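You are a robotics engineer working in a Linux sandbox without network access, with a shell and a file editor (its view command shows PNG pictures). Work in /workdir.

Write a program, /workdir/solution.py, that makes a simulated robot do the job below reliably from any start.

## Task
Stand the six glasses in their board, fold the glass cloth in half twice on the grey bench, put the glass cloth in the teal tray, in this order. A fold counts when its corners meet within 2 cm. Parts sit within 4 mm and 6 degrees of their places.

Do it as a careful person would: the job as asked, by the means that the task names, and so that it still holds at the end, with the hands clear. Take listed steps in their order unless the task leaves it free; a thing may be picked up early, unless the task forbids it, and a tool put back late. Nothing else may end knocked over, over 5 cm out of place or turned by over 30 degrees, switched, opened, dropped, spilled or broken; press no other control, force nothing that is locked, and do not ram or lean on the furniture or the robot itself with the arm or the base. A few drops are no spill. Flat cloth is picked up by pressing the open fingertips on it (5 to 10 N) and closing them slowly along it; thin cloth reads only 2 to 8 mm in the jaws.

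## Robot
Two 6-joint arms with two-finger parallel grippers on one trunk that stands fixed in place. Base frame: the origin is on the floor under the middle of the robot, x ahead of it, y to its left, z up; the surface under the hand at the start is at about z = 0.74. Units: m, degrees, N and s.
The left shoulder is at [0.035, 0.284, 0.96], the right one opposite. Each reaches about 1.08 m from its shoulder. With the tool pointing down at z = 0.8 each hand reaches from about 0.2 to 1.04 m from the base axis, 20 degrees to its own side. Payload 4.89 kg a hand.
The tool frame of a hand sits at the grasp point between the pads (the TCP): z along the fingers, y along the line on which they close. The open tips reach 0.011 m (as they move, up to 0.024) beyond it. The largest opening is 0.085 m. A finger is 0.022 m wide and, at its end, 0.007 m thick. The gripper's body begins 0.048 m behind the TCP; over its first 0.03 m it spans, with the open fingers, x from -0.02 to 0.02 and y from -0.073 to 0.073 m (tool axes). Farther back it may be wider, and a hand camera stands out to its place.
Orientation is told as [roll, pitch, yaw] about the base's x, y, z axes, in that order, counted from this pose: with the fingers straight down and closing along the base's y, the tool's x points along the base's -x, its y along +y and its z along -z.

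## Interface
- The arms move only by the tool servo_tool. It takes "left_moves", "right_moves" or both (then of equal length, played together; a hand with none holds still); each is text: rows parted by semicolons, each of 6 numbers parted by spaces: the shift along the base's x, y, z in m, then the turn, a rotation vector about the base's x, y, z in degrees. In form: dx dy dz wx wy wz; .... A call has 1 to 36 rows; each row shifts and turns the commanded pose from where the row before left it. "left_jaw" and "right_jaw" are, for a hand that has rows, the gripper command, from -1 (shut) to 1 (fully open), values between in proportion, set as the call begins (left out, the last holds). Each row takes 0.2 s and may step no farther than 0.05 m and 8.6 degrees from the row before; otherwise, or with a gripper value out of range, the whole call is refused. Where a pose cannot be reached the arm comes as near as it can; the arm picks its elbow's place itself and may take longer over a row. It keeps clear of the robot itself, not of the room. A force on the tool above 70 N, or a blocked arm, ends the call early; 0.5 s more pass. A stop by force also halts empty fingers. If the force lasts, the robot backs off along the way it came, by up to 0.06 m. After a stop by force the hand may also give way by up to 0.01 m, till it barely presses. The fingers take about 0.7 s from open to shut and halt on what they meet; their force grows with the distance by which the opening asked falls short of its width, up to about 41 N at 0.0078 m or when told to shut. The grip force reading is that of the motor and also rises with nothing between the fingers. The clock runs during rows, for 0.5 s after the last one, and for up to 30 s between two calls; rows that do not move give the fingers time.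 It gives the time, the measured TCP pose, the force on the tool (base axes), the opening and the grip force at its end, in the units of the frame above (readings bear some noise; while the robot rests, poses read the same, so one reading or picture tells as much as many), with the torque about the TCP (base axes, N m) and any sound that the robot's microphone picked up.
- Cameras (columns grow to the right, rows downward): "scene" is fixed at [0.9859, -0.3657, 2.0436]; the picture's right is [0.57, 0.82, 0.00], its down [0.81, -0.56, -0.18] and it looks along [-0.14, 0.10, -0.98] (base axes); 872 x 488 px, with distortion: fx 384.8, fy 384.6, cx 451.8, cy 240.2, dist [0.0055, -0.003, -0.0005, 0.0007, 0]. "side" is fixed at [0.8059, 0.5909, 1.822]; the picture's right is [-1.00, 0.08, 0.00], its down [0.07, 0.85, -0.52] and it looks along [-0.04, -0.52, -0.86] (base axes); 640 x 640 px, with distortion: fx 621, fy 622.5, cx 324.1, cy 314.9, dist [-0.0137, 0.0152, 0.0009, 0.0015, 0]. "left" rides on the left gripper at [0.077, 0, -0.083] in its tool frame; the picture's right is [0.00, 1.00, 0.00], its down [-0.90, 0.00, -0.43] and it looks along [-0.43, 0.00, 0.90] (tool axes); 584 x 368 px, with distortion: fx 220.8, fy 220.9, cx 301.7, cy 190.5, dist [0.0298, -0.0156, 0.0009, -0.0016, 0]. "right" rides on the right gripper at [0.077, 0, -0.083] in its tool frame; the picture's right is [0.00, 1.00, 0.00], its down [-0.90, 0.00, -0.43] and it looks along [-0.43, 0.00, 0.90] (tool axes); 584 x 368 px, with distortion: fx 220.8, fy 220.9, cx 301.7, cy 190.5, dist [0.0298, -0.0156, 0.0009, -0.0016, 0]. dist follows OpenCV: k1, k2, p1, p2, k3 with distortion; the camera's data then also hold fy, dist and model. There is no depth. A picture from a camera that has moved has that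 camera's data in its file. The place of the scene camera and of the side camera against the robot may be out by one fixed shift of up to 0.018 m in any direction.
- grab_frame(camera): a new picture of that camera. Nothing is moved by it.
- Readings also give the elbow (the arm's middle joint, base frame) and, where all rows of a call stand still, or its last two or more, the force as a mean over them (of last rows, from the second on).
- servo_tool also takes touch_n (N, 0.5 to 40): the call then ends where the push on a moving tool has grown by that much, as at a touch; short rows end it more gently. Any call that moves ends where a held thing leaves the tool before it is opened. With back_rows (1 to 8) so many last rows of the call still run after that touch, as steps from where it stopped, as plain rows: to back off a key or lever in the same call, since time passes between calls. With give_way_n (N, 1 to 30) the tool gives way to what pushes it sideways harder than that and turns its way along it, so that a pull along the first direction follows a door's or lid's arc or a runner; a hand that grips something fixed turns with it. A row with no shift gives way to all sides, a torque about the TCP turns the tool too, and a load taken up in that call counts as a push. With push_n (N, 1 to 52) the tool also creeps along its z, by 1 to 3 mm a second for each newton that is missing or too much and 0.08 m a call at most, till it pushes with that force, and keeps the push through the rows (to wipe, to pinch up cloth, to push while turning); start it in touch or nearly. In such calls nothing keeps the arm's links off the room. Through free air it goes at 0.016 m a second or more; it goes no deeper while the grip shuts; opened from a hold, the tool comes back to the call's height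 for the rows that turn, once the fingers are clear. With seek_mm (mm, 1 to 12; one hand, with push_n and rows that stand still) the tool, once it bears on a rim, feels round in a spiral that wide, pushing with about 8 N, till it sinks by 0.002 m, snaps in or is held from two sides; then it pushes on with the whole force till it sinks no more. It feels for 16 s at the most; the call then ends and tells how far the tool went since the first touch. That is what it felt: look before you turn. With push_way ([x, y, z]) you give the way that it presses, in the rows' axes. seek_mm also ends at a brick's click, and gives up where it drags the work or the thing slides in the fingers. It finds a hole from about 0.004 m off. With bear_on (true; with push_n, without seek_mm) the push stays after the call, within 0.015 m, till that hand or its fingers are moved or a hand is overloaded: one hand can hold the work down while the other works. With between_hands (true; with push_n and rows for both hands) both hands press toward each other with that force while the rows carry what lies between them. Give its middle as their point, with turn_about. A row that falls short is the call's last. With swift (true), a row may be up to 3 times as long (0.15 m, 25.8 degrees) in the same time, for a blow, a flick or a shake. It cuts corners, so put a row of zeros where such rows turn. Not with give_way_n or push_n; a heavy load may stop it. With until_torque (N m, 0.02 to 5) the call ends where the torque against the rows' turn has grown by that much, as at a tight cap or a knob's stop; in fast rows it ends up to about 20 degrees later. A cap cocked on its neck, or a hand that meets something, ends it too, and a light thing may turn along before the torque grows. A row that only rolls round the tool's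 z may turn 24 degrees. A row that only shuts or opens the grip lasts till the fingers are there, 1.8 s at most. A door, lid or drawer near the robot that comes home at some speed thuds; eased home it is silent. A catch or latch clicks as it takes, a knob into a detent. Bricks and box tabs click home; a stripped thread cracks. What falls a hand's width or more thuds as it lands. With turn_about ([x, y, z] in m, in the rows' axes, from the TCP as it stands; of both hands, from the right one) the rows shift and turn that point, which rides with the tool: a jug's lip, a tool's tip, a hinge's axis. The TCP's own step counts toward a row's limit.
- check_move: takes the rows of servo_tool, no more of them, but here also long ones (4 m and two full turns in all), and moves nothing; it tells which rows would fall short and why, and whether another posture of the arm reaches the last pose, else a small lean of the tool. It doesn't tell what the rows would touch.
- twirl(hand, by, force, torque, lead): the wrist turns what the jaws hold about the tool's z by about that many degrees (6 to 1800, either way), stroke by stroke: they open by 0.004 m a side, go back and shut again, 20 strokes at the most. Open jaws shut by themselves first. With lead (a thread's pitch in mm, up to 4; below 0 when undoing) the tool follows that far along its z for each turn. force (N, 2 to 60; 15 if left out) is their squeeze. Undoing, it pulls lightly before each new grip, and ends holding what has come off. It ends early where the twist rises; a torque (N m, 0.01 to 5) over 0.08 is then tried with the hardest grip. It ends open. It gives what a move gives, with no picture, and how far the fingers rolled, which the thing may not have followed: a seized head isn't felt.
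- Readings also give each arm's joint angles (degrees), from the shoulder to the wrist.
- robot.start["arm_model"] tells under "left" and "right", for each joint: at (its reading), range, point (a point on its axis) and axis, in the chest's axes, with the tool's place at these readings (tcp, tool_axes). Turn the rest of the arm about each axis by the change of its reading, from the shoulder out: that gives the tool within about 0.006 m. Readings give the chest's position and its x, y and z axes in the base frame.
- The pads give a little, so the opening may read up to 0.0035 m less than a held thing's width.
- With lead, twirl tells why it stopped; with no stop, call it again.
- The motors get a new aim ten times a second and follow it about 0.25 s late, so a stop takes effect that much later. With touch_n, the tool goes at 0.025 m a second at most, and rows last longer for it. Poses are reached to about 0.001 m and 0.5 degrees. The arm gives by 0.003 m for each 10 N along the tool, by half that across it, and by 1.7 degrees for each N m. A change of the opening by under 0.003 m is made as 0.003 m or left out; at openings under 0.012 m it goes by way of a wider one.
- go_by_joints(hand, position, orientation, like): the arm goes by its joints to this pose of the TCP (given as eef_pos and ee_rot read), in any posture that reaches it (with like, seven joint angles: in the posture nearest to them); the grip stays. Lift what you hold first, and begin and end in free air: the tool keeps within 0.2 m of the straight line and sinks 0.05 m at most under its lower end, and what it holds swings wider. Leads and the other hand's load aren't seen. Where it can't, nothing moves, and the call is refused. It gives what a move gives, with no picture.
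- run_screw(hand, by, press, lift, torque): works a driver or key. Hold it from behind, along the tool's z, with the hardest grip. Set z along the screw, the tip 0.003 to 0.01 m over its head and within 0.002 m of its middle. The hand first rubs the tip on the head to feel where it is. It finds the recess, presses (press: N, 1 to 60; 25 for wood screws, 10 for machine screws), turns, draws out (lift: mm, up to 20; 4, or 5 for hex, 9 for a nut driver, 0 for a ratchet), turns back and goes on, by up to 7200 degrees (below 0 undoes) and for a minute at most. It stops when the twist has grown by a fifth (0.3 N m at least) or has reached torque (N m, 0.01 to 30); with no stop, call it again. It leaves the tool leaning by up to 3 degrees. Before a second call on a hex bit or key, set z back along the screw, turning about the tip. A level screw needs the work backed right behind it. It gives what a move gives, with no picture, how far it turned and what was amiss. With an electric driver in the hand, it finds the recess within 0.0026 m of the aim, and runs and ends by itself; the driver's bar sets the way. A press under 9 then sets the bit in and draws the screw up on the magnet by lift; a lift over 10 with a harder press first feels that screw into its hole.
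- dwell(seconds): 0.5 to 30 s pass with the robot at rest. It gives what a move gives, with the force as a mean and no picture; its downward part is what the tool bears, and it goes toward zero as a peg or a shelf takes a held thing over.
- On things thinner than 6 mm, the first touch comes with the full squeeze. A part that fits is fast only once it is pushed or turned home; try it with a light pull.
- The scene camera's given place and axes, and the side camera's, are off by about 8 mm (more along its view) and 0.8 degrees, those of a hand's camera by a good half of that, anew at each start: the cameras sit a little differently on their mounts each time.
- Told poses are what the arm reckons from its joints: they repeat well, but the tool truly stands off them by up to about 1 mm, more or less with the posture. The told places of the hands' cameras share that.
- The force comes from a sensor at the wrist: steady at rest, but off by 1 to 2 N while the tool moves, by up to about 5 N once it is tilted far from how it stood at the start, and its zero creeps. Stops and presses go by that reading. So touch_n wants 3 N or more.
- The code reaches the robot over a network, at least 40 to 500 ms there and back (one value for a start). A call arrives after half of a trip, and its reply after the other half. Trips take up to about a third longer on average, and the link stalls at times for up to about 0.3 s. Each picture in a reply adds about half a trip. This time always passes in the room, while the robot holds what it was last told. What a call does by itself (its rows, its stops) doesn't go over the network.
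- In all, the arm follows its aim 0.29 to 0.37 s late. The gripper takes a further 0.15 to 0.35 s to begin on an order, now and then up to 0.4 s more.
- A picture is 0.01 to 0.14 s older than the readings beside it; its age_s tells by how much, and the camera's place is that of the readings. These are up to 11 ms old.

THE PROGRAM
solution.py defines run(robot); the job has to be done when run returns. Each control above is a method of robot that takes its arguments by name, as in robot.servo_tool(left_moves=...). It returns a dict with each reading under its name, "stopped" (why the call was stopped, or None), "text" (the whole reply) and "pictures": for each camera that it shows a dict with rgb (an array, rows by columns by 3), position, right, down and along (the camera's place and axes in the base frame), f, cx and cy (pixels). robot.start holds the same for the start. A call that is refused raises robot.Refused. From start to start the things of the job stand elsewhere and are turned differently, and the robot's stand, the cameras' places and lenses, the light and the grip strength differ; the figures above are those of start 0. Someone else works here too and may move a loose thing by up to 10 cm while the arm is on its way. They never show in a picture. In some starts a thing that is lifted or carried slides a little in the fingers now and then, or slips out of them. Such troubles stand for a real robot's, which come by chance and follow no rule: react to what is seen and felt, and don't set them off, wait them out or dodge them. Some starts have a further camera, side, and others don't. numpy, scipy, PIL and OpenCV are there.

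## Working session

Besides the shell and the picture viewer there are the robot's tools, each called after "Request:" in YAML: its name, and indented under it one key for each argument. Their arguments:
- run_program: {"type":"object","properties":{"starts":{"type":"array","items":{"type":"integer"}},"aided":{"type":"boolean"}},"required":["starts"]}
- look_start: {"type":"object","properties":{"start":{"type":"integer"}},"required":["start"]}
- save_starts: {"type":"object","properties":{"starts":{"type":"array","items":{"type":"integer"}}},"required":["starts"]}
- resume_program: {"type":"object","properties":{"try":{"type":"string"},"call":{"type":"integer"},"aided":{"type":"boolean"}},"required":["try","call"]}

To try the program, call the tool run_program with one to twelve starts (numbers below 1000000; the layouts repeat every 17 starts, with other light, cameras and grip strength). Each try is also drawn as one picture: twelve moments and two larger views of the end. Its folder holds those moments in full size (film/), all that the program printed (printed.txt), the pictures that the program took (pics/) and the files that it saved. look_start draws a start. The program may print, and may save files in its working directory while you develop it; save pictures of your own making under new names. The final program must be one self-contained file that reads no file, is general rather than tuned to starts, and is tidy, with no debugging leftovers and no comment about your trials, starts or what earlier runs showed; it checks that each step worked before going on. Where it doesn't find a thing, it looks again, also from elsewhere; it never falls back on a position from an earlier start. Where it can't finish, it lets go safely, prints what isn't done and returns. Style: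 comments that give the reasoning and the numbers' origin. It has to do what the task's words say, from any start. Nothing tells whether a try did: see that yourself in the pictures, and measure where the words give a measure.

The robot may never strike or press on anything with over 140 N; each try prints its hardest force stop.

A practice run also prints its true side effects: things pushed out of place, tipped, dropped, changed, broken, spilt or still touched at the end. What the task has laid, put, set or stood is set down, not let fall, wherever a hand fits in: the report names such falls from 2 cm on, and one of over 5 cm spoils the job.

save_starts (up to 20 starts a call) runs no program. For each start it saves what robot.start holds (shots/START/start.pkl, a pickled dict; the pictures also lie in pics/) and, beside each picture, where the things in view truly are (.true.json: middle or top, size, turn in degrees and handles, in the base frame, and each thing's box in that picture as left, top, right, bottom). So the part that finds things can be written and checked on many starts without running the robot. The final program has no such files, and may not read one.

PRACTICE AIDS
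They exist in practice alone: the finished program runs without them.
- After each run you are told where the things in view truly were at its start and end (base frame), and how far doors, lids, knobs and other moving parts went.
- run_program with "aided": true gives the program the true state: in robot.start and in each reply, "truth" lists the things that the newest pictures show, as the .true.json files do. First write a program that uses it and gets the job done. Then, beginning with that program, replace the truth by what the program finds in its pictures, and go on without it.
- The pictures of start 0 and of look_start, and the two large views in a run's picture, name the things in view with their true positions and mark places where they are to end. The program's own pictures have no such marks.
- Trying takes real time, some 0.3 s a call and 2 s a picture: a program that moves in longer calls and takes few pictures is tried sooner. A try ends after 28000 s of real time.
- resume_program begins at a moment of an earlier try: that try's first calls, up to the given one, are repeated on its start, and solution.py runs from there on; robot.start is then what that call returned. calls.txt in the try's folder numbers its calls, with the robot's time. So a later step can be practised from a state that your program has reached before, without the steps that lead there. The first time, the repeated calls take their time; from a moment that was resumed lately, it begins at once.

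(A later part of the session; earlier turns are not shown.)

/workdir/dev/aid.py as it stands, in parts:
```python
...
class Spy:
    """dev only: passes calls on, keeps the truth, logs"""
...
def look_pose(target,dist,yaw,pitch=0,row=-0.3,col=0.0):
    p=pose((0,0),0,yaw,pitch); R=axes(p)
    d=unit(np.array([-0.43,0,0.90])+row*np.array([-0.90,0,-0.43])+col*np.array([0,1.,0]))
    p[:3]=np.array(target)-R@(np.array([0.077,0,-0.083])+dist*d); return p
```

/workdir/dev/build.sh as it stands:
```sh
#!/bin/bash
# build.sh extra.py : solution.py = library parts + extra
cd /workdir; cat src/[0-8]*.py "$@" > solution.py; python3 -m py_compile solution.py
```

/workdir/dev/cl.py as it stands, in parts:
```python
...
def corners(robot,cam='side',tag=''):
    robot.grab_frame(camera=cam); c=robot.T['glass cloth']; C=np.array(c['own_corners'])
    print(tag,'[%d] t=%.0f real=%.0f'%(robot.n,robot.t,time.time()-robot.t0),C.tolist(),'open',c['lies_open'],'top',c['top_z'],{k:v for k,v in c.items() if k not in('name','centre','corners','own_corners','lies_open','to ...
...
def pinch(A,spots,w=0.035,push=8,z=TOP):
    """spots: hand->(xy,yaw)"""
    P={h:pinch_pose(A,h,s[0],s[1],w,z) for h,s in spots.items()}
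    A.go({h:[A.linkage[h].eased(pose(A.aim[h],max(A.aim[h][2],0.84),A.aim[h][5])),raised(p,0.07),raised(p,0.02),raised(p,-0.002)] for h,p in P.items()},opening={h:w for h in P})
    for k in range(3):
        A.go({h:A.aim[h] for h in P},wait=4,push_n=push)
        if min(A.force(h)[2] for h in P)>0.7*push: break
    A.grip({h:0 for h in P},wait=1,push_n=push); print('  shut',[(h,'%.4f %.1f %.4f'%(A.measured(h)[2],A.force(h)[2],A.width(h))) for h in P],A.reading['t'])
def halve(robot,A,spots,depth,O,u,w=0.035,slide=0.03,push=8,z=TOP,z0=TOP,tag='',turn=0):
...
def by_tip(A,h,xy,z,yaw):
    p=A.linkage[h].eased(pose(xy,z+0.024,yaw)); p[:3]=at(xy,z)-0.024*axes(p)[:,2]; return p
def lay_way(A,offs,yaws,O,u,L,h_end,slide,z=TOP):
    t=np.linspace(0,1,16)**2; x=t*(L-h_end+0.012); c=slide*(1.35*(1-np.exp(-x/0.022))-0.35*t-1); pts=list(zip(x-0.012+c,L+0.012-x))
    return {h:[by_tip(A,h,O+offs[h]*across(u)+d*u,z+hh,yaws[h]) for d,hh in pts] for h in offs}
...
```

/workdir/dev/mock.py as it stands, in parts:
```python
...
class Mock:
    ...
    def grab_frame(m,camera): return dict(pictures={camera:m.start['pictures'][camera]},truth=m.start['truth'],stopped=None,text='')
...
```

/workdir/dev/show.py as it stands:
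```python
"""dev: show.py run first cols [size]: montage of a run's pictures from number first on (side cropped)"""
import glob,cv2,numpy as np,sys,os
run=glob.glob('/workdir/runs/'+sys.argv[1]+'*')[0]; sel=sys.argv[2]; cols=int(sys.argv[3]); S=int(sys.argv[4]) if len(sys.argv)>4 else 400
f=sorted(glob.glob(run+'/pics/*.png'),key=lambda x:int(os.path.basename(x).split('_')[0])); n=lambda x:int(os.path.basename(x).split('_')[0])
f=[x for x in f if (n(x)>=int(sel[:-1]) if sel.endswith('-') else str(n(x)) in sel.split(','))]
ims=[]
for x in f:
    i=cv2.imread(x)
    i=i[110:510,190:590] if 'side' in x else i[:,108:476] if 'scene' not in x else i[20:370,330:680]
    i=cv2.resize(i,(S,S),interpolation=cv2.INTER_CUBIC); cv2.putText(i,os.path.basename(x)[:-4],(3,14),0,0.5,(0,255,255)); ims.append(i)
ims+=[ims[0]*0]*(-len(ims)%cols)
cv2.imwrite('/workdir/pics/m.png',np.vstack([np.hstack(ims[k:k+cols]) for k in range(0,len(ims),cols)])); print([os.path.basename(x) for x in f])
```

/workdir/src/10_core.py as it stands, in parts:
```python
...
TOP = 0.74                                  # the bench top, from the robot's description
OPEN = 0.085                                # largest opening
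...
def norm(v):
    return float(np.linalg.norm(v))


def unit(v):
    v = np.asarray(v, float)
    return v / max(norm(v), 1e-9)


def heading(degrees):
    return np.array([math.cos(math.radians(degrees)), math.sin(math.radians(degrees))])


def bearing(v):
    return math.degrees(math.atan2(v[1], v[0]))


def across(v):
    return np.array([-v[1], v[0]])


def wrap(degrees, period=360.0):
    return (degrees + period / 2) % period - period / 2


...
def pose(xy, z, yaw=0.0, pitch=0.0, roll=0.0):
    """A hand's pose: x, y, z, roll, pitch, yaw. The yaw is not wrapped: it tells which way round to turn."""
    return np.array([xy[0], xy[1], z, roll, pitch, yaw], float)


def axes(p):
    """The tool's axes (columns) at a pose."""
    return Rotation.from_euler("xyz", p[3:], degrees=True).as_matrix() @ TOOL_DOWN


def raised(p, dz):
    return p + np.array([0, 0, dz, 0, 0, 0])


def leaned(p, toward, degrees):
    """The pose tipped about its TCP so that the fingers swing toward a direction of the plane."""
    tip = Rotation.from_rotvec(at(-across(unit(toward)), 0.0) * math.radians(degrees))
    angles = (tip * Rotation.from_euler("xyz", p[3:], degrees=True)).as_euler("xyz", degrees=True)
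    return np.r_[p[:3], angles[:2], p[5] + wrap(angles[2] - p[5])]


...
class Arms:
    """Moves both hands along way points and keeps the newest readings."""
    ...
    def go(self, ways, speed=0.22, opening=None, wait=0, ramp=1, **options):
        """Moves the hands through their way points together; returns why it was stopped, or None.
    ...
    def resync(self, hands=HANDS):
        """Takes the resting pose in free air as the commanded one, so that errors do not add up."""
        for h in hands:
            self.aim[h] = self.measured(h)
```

View /workdir/pics/m.png

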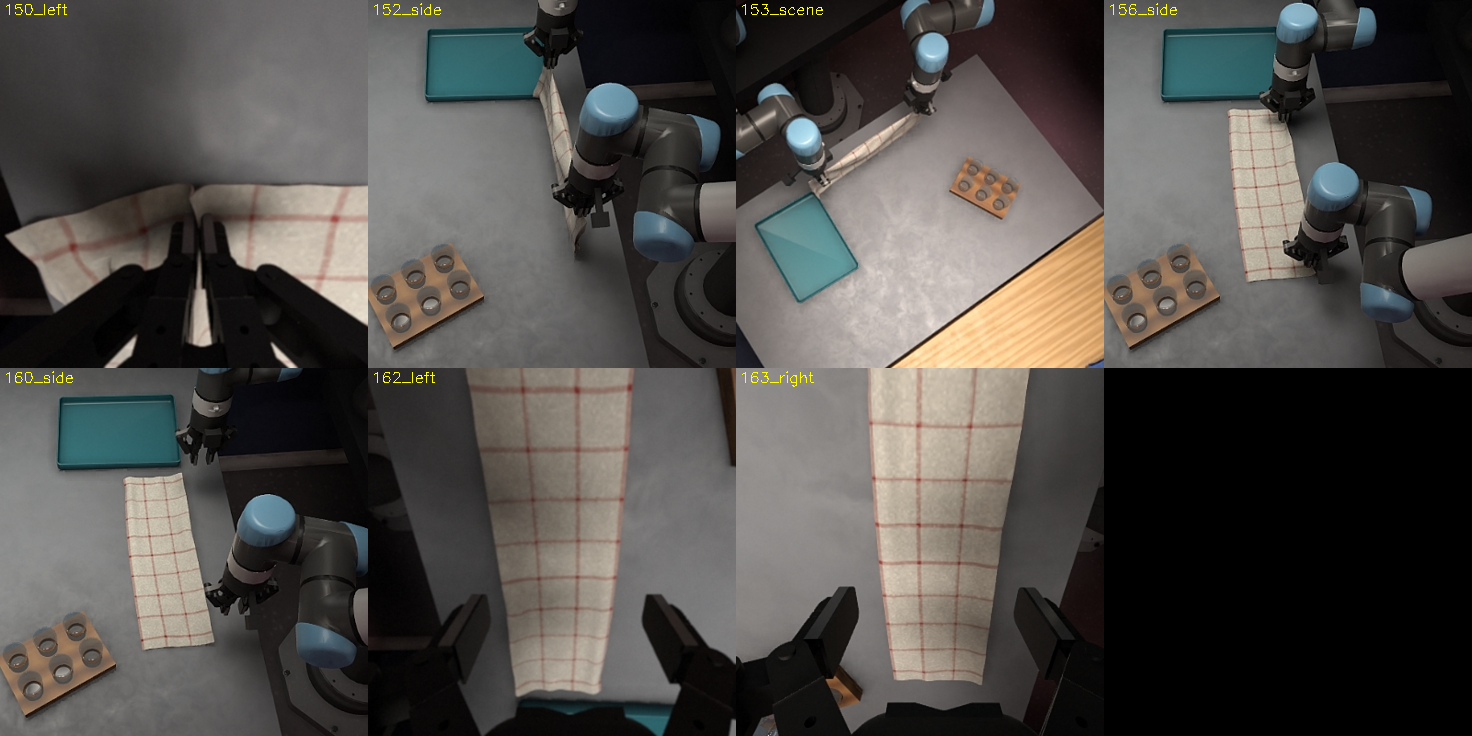

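```bash
cd /workdir
cat > dev/x.py <<'E'

def gaps(C): print('gaps',np.round([1000*norm(C[i]-C[j]) for i in range(4) for j in range(i)]))
def run(robot):
    robot=Spy(robot); A=Arms(robot); C=corners(robot,'scene')
    a=unit(C[0,:2]-C[3,:2]); n=across(a); m=C[:,:2].mean(0)+0.07*n
    A.go({'left':pose((0.5,0.4),1.0,0)})
    C=halve(robot,A,{'right':(m,bearing(-n))},0.203,np.array([0.66,0.04]),heading(-90),turn=wrap(-90-bearing(-a)),tag='fold2',slide=0.06)
    gaps(C)
    A.go({'right':look_pose((0.66,-0.06,0.74),0.25,90)},opening={'right':OPEN}); robot.grab_frame(camera='right')
E
dev/build.sh dev/aid.py dev/cl.py dev/x.py && python3 dev/mock.py 0 | tail -1 | cut -c1-200
```

```text
gaps [ 99. 104.  79. 240. 273. 221.]
```

Request:
resume_program:
  try: "runs/018_start0"
  call: 129
  aided: true

```text
start 0: the program ran to its end; ended at 255 s after 17 calls; force stops 0; side effects: none; picture: runs/019_start0/film.png
truly, at the start (base frame, m): tasting board middle [0.894, 0.167, 0.75], turned -154.0 degrees; tasting glass middle [0.617, -0.039, 0.77], turned -131.0 degrees; tasting glass middle [0.7, 0.235, 0.77], turned 172.0 degrees; tasting glass middle [0.541, 0.29, 0.77], turned -137.0 degrees; tasting glass middle [0.581, 0.105, 0.77], turned -35.0 degrees; tasting glass middle [0.691, 0.316, 0.77], turned -8.0 degrees; tasting glass middle [0.746, -0.007, 0.77], turned -59.0 degrees; glass cloth middle [0.657, -0.157, 0.761], its own corners [[0.655, -0.058, 0.755], [0.741, -0.105, 0.742], [0.697, -0.145, 0.794], [0.507, -0.246, 0.744]], 26% lying open; grey bench top [0.83, -0.15, 0.74], turned -90.0 degrees; linen tray top [0.722, -0.43, 0.744], turned -93.0 degrees; teal tray middle [0.722, -0.43, 0.752], turned -93.0 degrees
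truly, at the end (base frame, m): tasting board middle [0.894, 0.167, 0.75], turned -154.0 degrees; tasting glass middle [0.851, 0.11, 0.776], turned -131.0 degrees; tasting glass middle [0.966, 0.164, 0.776], turned 170.0 degrees; tasting glass middle [0.823, 0.167, 0.776], turned -137.0 degrees; tasting glass middle [0.88, 0.194, 0.776], turned -35.0 degrees; tasting glass middle [0.909, 0.137, 0.776], turned -8.0 degrees; tasting glass middle [0.937, 0.223, 0.776], turned -59.0 degrees; glass cloth middle [0.669, -0.081, 0.748], its own corners [[0.737, 0.033, 0.741], [0.732, 0.022, 0.743], [0.734, 0.017, 0.741], [0.741, 0.001, 0.745]], 26% lying open; grey bench top [0.83, -0.15, 0.74], turned -90.0 degrees; linen tray top [0.722, -0.43, 0.744], turned -93.0 degrees; teal tray middle [0.722, -0.43, 0.752], turned -93.0 degrees
 [1] t=0 real=2 [[0.722, 0.153, 0.742], [0.717, 0.151, 0.741], [0.711, -0.282, 0.748], [0.721, -0.28, 0.747]] open 0.5 top 0.757 
  shut [('right', '0.7660 8.7 0.0028')] 235.5
fold2 pinched [6] t=236 real=38 [[0.727, 0.135, 0.742], [0.722, 0.133, 0.741], [0.719, -0.262, 0.748], [0.729, -0.26, 0.747]] open 0.45 top 0.786 
fold2 up [8] t=239 real=61 [[0.733, -0.067, 0.766], [0.728, -0.064, 0.765], [0.725, -0.076, 0.764], [0.725, -0.083, 0.767]] open 0.07 top 0.979 
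[0.0028]
fold2 laid [12] t=247 real=109 [[0.739, 0.044, 0.741], [0.734, 0.03, 0.743], [0.734, 0.026, 0.741], [0.739, 0.01, 0.745]] open 0.25 top 0.787 
fold2 free [15] t=251 real=122 [[0.737, 0.033, 0.741], [0.732, 0.022, 0.743], [0.734, 0.017, 0.741], [0.741, 0.001, 0.745]] open 0.26 top 0.771 
gaps [12. 16.  6. 32. 23. 18.]
```

```bash
cd /workdir && python3 dev/show.py 019 164- 3 400
```

```text
['168_right.png', '171_side.png', '172_scene.png', '175_side.png', '178_side.png', '181_right.png']
```

View /workdir/pics/m.png

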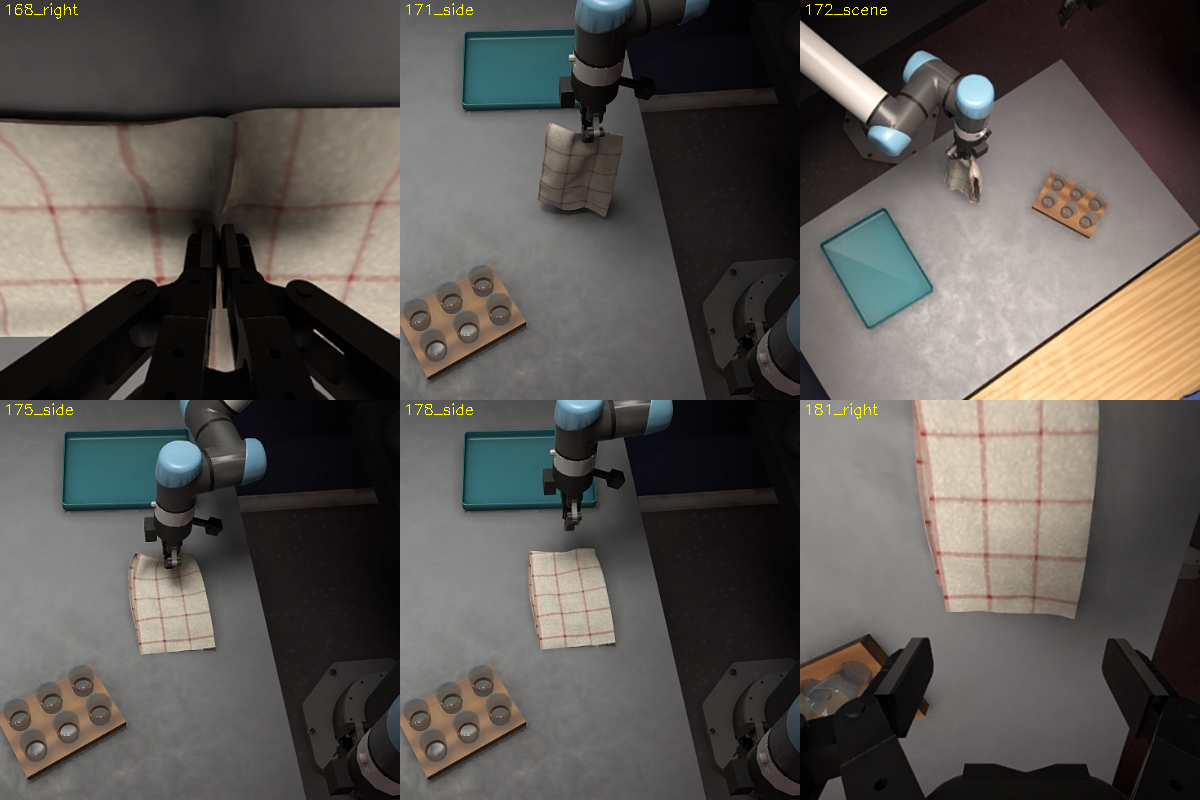

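```bash
cd /workdir && cat > dev/x.py <<'E'

def brief(robot,tag,cam='side'):
    robot.grab_frame(camera=cam); c=robot.T['glass cloth']; C=np.array(c['own_corners']); D=np.round((C-C.mean(0))*1000).astype(int)
    print('%-10s [%d] x%s y%s z%s max %.0f top %.3f'%(tag,robot.n,D[:,0],D[:,1],D[:,2],1000*max(norm(C[i]-C[j]) for i in range(4) for j in range(i)),c['top_z']),C.mean(0).round(3),flush=True); return C
def rolled(p,u,a):
    t=p[:3]+0.024*axes(p)[:,2]; q=leaned(p,-u,a); q[:3]=t-0.024*axes(q)[:,2]; return q
def run(robot):
    robot=Spy(robot); A=Arms(robot); h='right'; u=heading(-90); y=A.aim[h][5]
    for tag,a,slide,sp in (('roll45',45,0.06,0.1),('long',0,0.12,0.1),('roll45long',45,0.11,0.1),('fast',0,0.06,0.24)):
        W=[rolled(p,u,a) for p in lay_way(A,{h:0},{h:y},np.array([0.66,0.03]),u,0.203,0.012 if a else 0.005,slide)[h]]
        A.go({h:[pose((0.66,-0.05),0.98,y),W[0]]},speed=0.12,ramp=3,wait=3); brief(robot,tag+' up')
        A.go({h:W[1:]},speed=sp,ramp=1); brief(robot,tag)
E
dev/build.sh dev/aid.py dev/cl.py dev/x.py && python3 dev/mock.py 0 | tail -1 | cut -c1-200
```

```text
fast       [16] x[   5   91   47 -143] y[  81   34   -6 -107] z[ -4 -17  35 -15] max 273 top 0.800 [ 0.65  -0.138  0.759]
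```

Request:
resume_program:
  try: "runs/019_start0"
  call: 137
  aided: true

```text
start 0: the program ran to its end; ended at 277 s after 16 calls; force stops 0; side effects: glass cloth is still touched; picture: runs/020_start0/film.png
truly, at the start (base frame, m): tasting board middle [0.894, 0.167, 0.75], turned -154.0 degrees; tasting glass middle [0.617, -0.039, 0.77], turned -131.0 degrees; tasting glass middle [0.7, 0.235, 0.77], turned 172.0 degrees; tasting glass middle [0.541, 0.29, 0.77], turned -137.0 degrees; tasting glass middle [0.581, 0.105, 0.77], turned -35.0 degrees; tasting glass middle [0.691, 0.316, 0.77], turned -8.0 degrees; tasting glass middle [0.746, -0.007, 0.77], turned -59.0 degrees; glass cloth middle [0.657, -0.157, 0.761], its own corners [[0.655, -0.058, 0.755], [0.741, -0.105, 0.742], [0.697, -0.145, 0.794], [0.507, -0.246, 0.744]], 26% lying open; grey bench top [0.83, -0.15, 0.74], turned -90.0 degrees; linen tray top [0.722, -0.43, 0.744], turned -93.0 degrees; teal tray middle [0.722, -0.43, 0.752], turned -93.0 degrees
truly, at the end (base frame, m): tasting board middle [0.894, 0.167, 0.75], turned -154.0 degrees; tasting glass middle [0.851, 0.11, 0.776], turned -131.0 degrees; tasting glass middle [0.966, 0.164, 0.776], turned 170.0 degrees; tasting glass middle [0.823, 0.167, 0.776], turned -137.0 degrees; tasting glass middle [0.88, 0.194, 0.776], turned -35.0 degrees; tasting glass middle [0.909, 0.137, 0.776], turned -8.0 degrees; tasting glass middle [0.937, 0.223, 0.776], turned -59.0 degrees; glass cloth middle [0.672, -0.073, 0.747], its own corners [[0.752, 0.032, 0.743], [0.745, 0.032, 0.743], [0.74, 0.026, 0.742], [0.737, 0.02, 0.741]], 25% lying open; grey bench top [0.83, -0.15, 0.74], turned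 -90.0 degrees; linen tray top [0.722, -0.43, 0.744], turned -93.0 degrees; teal tray middle [0.722, -0.43, 0.752], turned -93.0 degrees
roll45 up  [2] x[ 5  3 -2 -8] y[ 1  5 -1 -5] z[ 5  1 -2 -4] max 17 top 0.969 [0.734 0.094 0.759]
roll45     [4] x[ 10   2  -1 -12] y[ 5  6 -3 -8] z[-1  1 -1 -1] max 26 top 0.771 [0.742 0.026 0.742]
long up    [6] x[ 8  3 -2 -8] y[ 1  4 -1 -3] z[ 1  0 -2 -1] max 17 top 0.977 [0.739 0.152 0.762]
long       [8] x[ 6  4 -7 -2] y[  8   5   0 -12] z[1 0 0 0] max 22 top 0.771 [0.745 0.021 0.741]
roll45long up [10] x[  5   4   3 -11] y[ 1  2 -2 -1] z[ 6  1  0 -7] max 21 top 0.969 [0.737 0.146 0.759]
roll45long [12] x[ 10   3   0 -13] y[-1  2 -3  1] z[ 1  2 -1 -1] max 23 top 0.772 [0.75  0.029 0.742]
fast up    [14] x[ 6  2  0 -8] y[ 3  4 -3 -5] z[ 2  0 -1 -2] max 17 top 0.974 [0.74  0.092 0.76 ]
fast       [16] x[ 8  1 -4 -7] y[ 5  5 -2 -8] z[ 1  1  0 -1] max 19 top 0.781 [0.744 0.028 0.742]
```

```bash
cd /workdir && python3 - <<'E'
import glob,cv2,numpy as np
f=sorted(glob.glob('runs/020_start0/pics/*side.png'))[-8:]
ims=[cv2.resize(cv2.imread(x)[170:410,320:560],(360,360),interpolation=cv2.INTER_CUBIC) for x in f]
cv2.imwrite('pics/m.png',np.vstack([np.hstack(ims[0::2]),np.hstack(ims[1::2])]))
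E
```

```text
(no output)
```

View /workdir/pics/m.png

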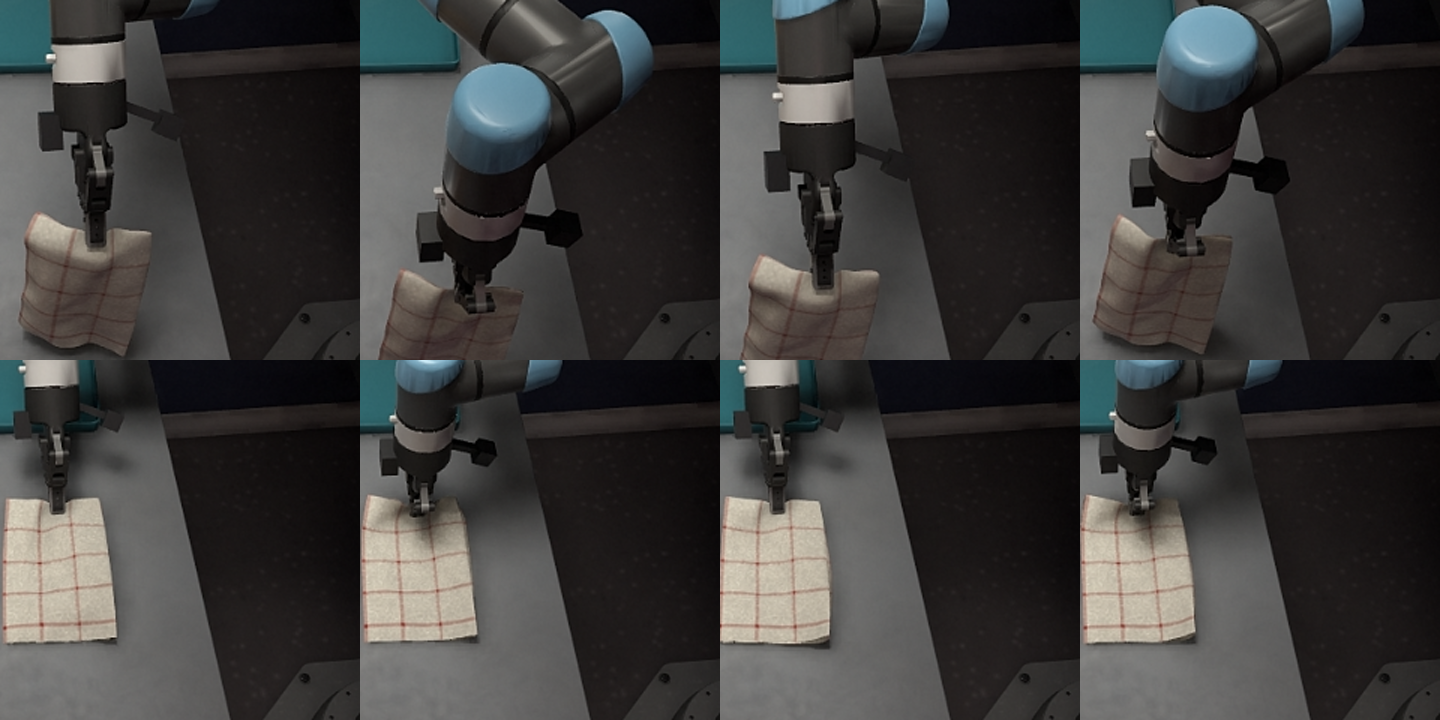

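```bash
cd /workdir && cat >> dev/cl.py <<'E'
def brief(robot,tag,cam='side'):
    robot.grab_frame(camera=cam); c=robot.T['glass cloth']; C=np.array(c['own_corners']); D=np.round((C-C.mean(0))*1000).astype(int)
    print('%-10s [%d] x%s y%s z%s max %.0f top %.3f'%(tag,robot.n,D[:,0],D[:,1],D[:,2],1000*max(norm(C[i]-C[j]) for i in range(4) for j in range(i)),c['top_z']),C.mean(0).round(3),flush=True); return C
def rolled(p,u,a):
    t=p[:3]+0.024*axes(p)[:,2]; q=leaned(p,-u,a); q[:3]=t-0.024*axes(q)[:,2]; return q
def turn_over(robot,A,h,S,E,yaw,w=0.03,margin=0.007,roll=35):
    """S, E: points on the two end edges"""
    u=unit(E-S); g=S+(margin+w/2)*u; pinch(A,{h:(g,yaw)},w); brief(robot,'pinched',h)
    e=E-(margin+w)*u; W=[]
    for t in np.linspace(0,1,13)[1:]:
        W.append(rolled(by_tip(A,h,g+(e-g)*(0.5-0.5*math.cos(math.pi*t)+t)/2,TOP+0.010*t+0.11*math.sin(math.pi*t),yaw),u,roll*t))
    A.go({h:W[:6]},speed=0.13,ramp=2); brief(robot,'mid'); A.go({h:W[6:]},speed=0.1,ramp=2); brief(robot,'over')
    p=A.aim[h].copy(); A.go({h:raised(p,0.006)},opening={h:0.022},wait=3); brief(robot,'open')
    A.go({h:[p+np.r_[0.05*u,0.004,0,0,0],p+np.r_[0.08*u,0.05,0,0,0]]},speed=0.08); A.resync([h]); return brief(robot,'swept')
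E
cat > dev/x.py <<'E'

def run(robot):
    robot=Spy(robot); A=Arms(robot); C=corners(robot,'scene'); h='right'
    a=unit(C[0,:2]-C[3,:2]); n=across(a)
    A.go({'left':pose((0.5,0.45),1.0,0)})
    turn_over(robot,A,h,C[2:,:2].mean(0)+0.05*n,C[:2,:2].mean(0)+0.05*n,bearing(-n))
    A.go({'right':look_pose((0.66,0.06,0.74),0.22,90,row=0)},opening={'right':OPEN}); robot.grab_frame(camera='right')
E
dev/build.sh dev/aid.py dev/cl.py dev/x.py && python3 dev/mock.py 0 | tail -1 | cut -c1-200
```

```text
swept      [16] x[   5   91   47 -143] y[  81   34   -6 -107] z[ -4 -17  35 -15] max 273 top 0.800 [ 0.65  -0.138  0.759]
```

Request:
resume_program:
  try: "runs/018_start0"
  call: 129
  aided: true

```text
start 0: the program ran to its end; ended at 253 s after 16 calls; force stops 0; side effects: none; picture: runs/021_start0/film.png
truly, at the start (base frame, m): tasting board middle [0.894, 0.167, 0.75], turned -154.0 degrees; tasting glass middle [0.617, -0.039, 0.77], turned -131.0 degrees; tasting glass middle [0.7, 0.235, 0.77], turned 172.0 degrees; tasting glass middle [0.541, 0.29, 0.77], turned -137.0 degrees; tasting glass middle [0.581, 0.105, 0.77], turned -35.0 degrees; tasting glass middle [0.691, 0.316, 0.77], turned -8.0 degrees; tasting glass middle [0.746, -0.007, 0.77], turned -59.0 degrees; glass cloth middle [0.657, -0.157, 0.761], its own corners [[0.655, -0.058, 0.755], [0.741, -0.105, 0.742], [0.697, -0.145, 0.794], [0.507, -0.246, 0.744]], 26% lying open; grey bench top [0.83, -0.15, 0.74], turned -90.0 degrees; linen tray top [0.722, -0.43, 0.744], turned -93.0 degrees; teal tray middle [0.722, -0.43, 0.752], turned -93.0 degrees
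truly, at the end (base frame, m): tasting board middle [0.894, 0.167, 0.75], turned -154.0 degrees; tasting glass middle [0.851, 0.11, 0.776], turned -131.0 degrees; tasting glass middle [0.966, 0.164, 0.776], turned 170.0 degrees; tasting glass middle [0.823, 0.167, 0.776], turned -137.0 degrees; tasting glass middle [0.88, 0.194, 0.776], turned -35.0 degrees; tasting glass middle [0.909, 0.137, 0.776], turned -8.0 degrees; tasting glass middle [0.937, 0.223, 0.776], turned -59.0 degrees; glass cloth middle [0.653, -0.066, 0.743], its own corners [[0.722, 0.152, 0.742], [0.717, 0.15, 0.741], [0.711, -0.28, 0.749], [0.719, -0.28, 0.747]], 50% lying open; grey bench top [0.83, -0.15, 0.74], turned -90.0 degrees; linen tray top [0.722, -0.43, 0.744], turned -93.0 degrees
 [1] t=0 real=2 [[0.722, 0.153, 0.742], [0.717, 0.151, 0.741], [0.711, -0.282, 0.748], [0.721, -0.28, 0.747]] open 0.5 top 0.757 
  shut [('right', '0.7666 8.5 0.0009')] 239.1
pinched    [6] x[ 6  1 -8  1] y[ 214  212 -213 -214] z[-4 -5  4  4] max 428 top 0.756 [ 0.716 -0.062  0.746]
mid        [8] x[ 5  0 -6  2] y[ 217  215 -216 -216] z[-3 -4  4  2] max 432 top 0.756 [ 0.717 -0.065  0.745]
over       [10] x[ 5  0 -6  2] y[ 217  215 -216 -216] z[-3 -4  4  2] max 432 top 0.756 [ 0.717 -0.065  0.745]
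open       [12] x[ 5  0 -6  2] y[ 217  215 -216 -216] z[-3 -4  4  2] max 432 top 0.756 [ 0.717 -0.065  0.745]
   [13] ['right hand out of reach, approached as far as the arm can: row 1 (row 1: joint 3 at its end (1 is at the shoulder); short by 0.009 m and 0.0 degrees)']
swept      [14] x[ 5  0 -6  2] y[ 217  215 -216 -216] z[-3 -4  4  2] max 432 top 0.756 [ 0.717 -0.065  0.745]
```

```bash
cd /workdir && python3 dev/show.py 021 164- 3 400
```

```text
['164_scene.png', '170_right.png', '172_side.png', '174_side.png', '176_side.png', '178_side.png', '181_right.png']
```

View /workdir/pics/m.png

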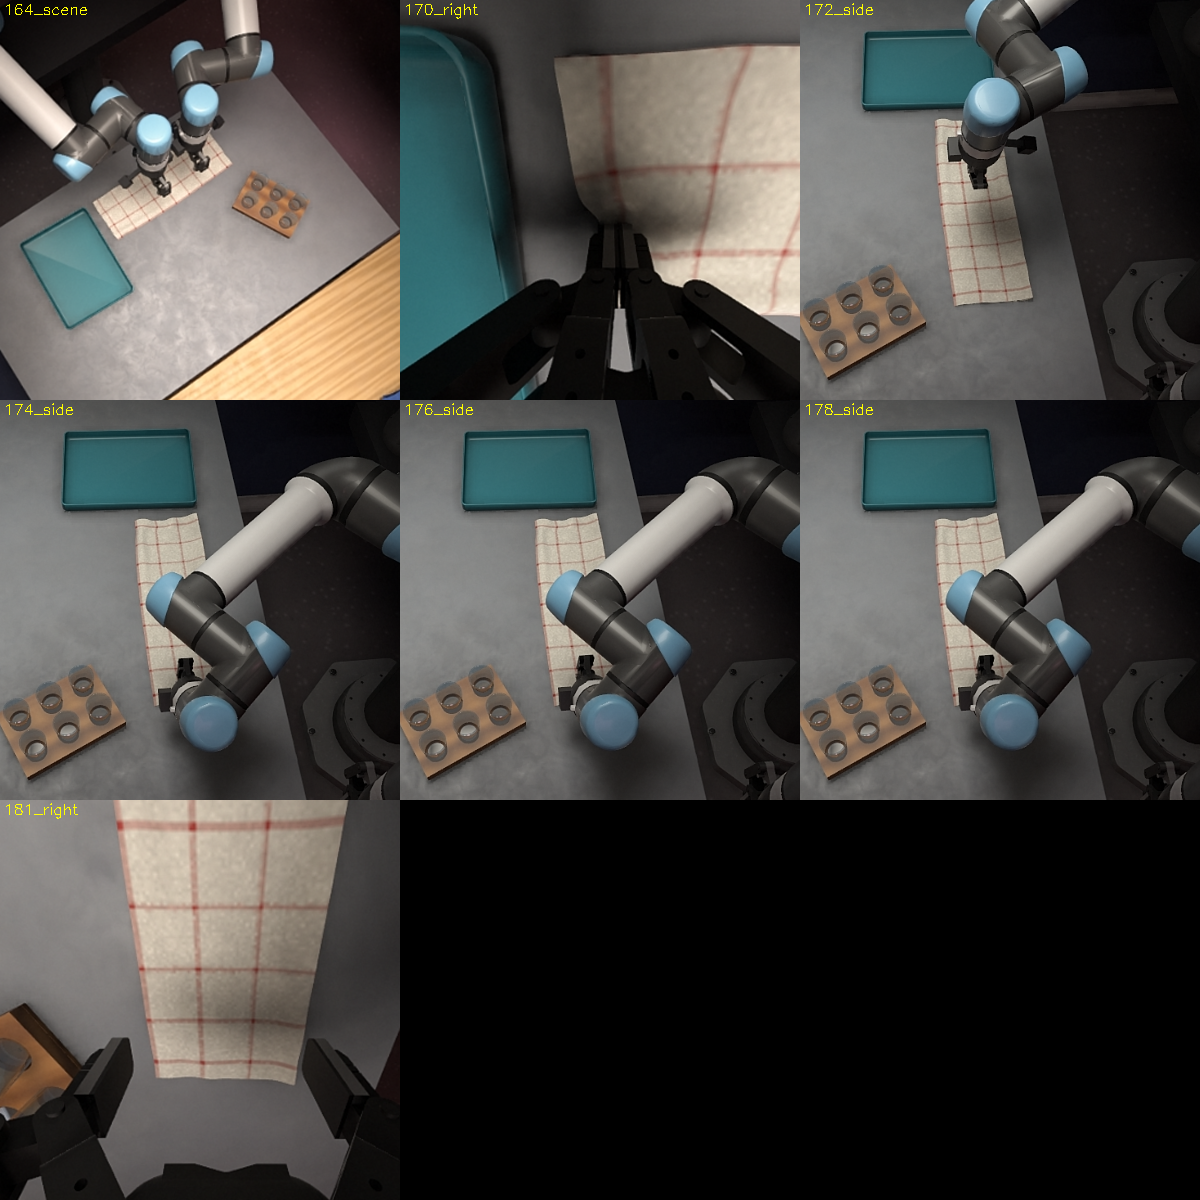

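```bash
cd /workdir && ls src dev runs
```

```text
dev:
aid.py
base0.py
build.sh
cl.py
lib.py
mock.py
mont.py
qg.py
show.py
t_cl.py
t_lay.py
t_room.py
x.py
x_glass.py

runs:
002_start0
004_start0
004_start1
004_start13
004_start15
005_start13
006_start0
007_start12
007_start16
007_start2
007_start3
007_start4
007_start5
007_start6
007_start7
008_start0
009_start0
010_start0
011_start0
012_start0
013_start0
014_start0
015_start0
016_start0
017_start0
018_start0
019_start0
020_start0
021_start0

src:
10_core.py
20_cam.py
40_glassplan.py
```

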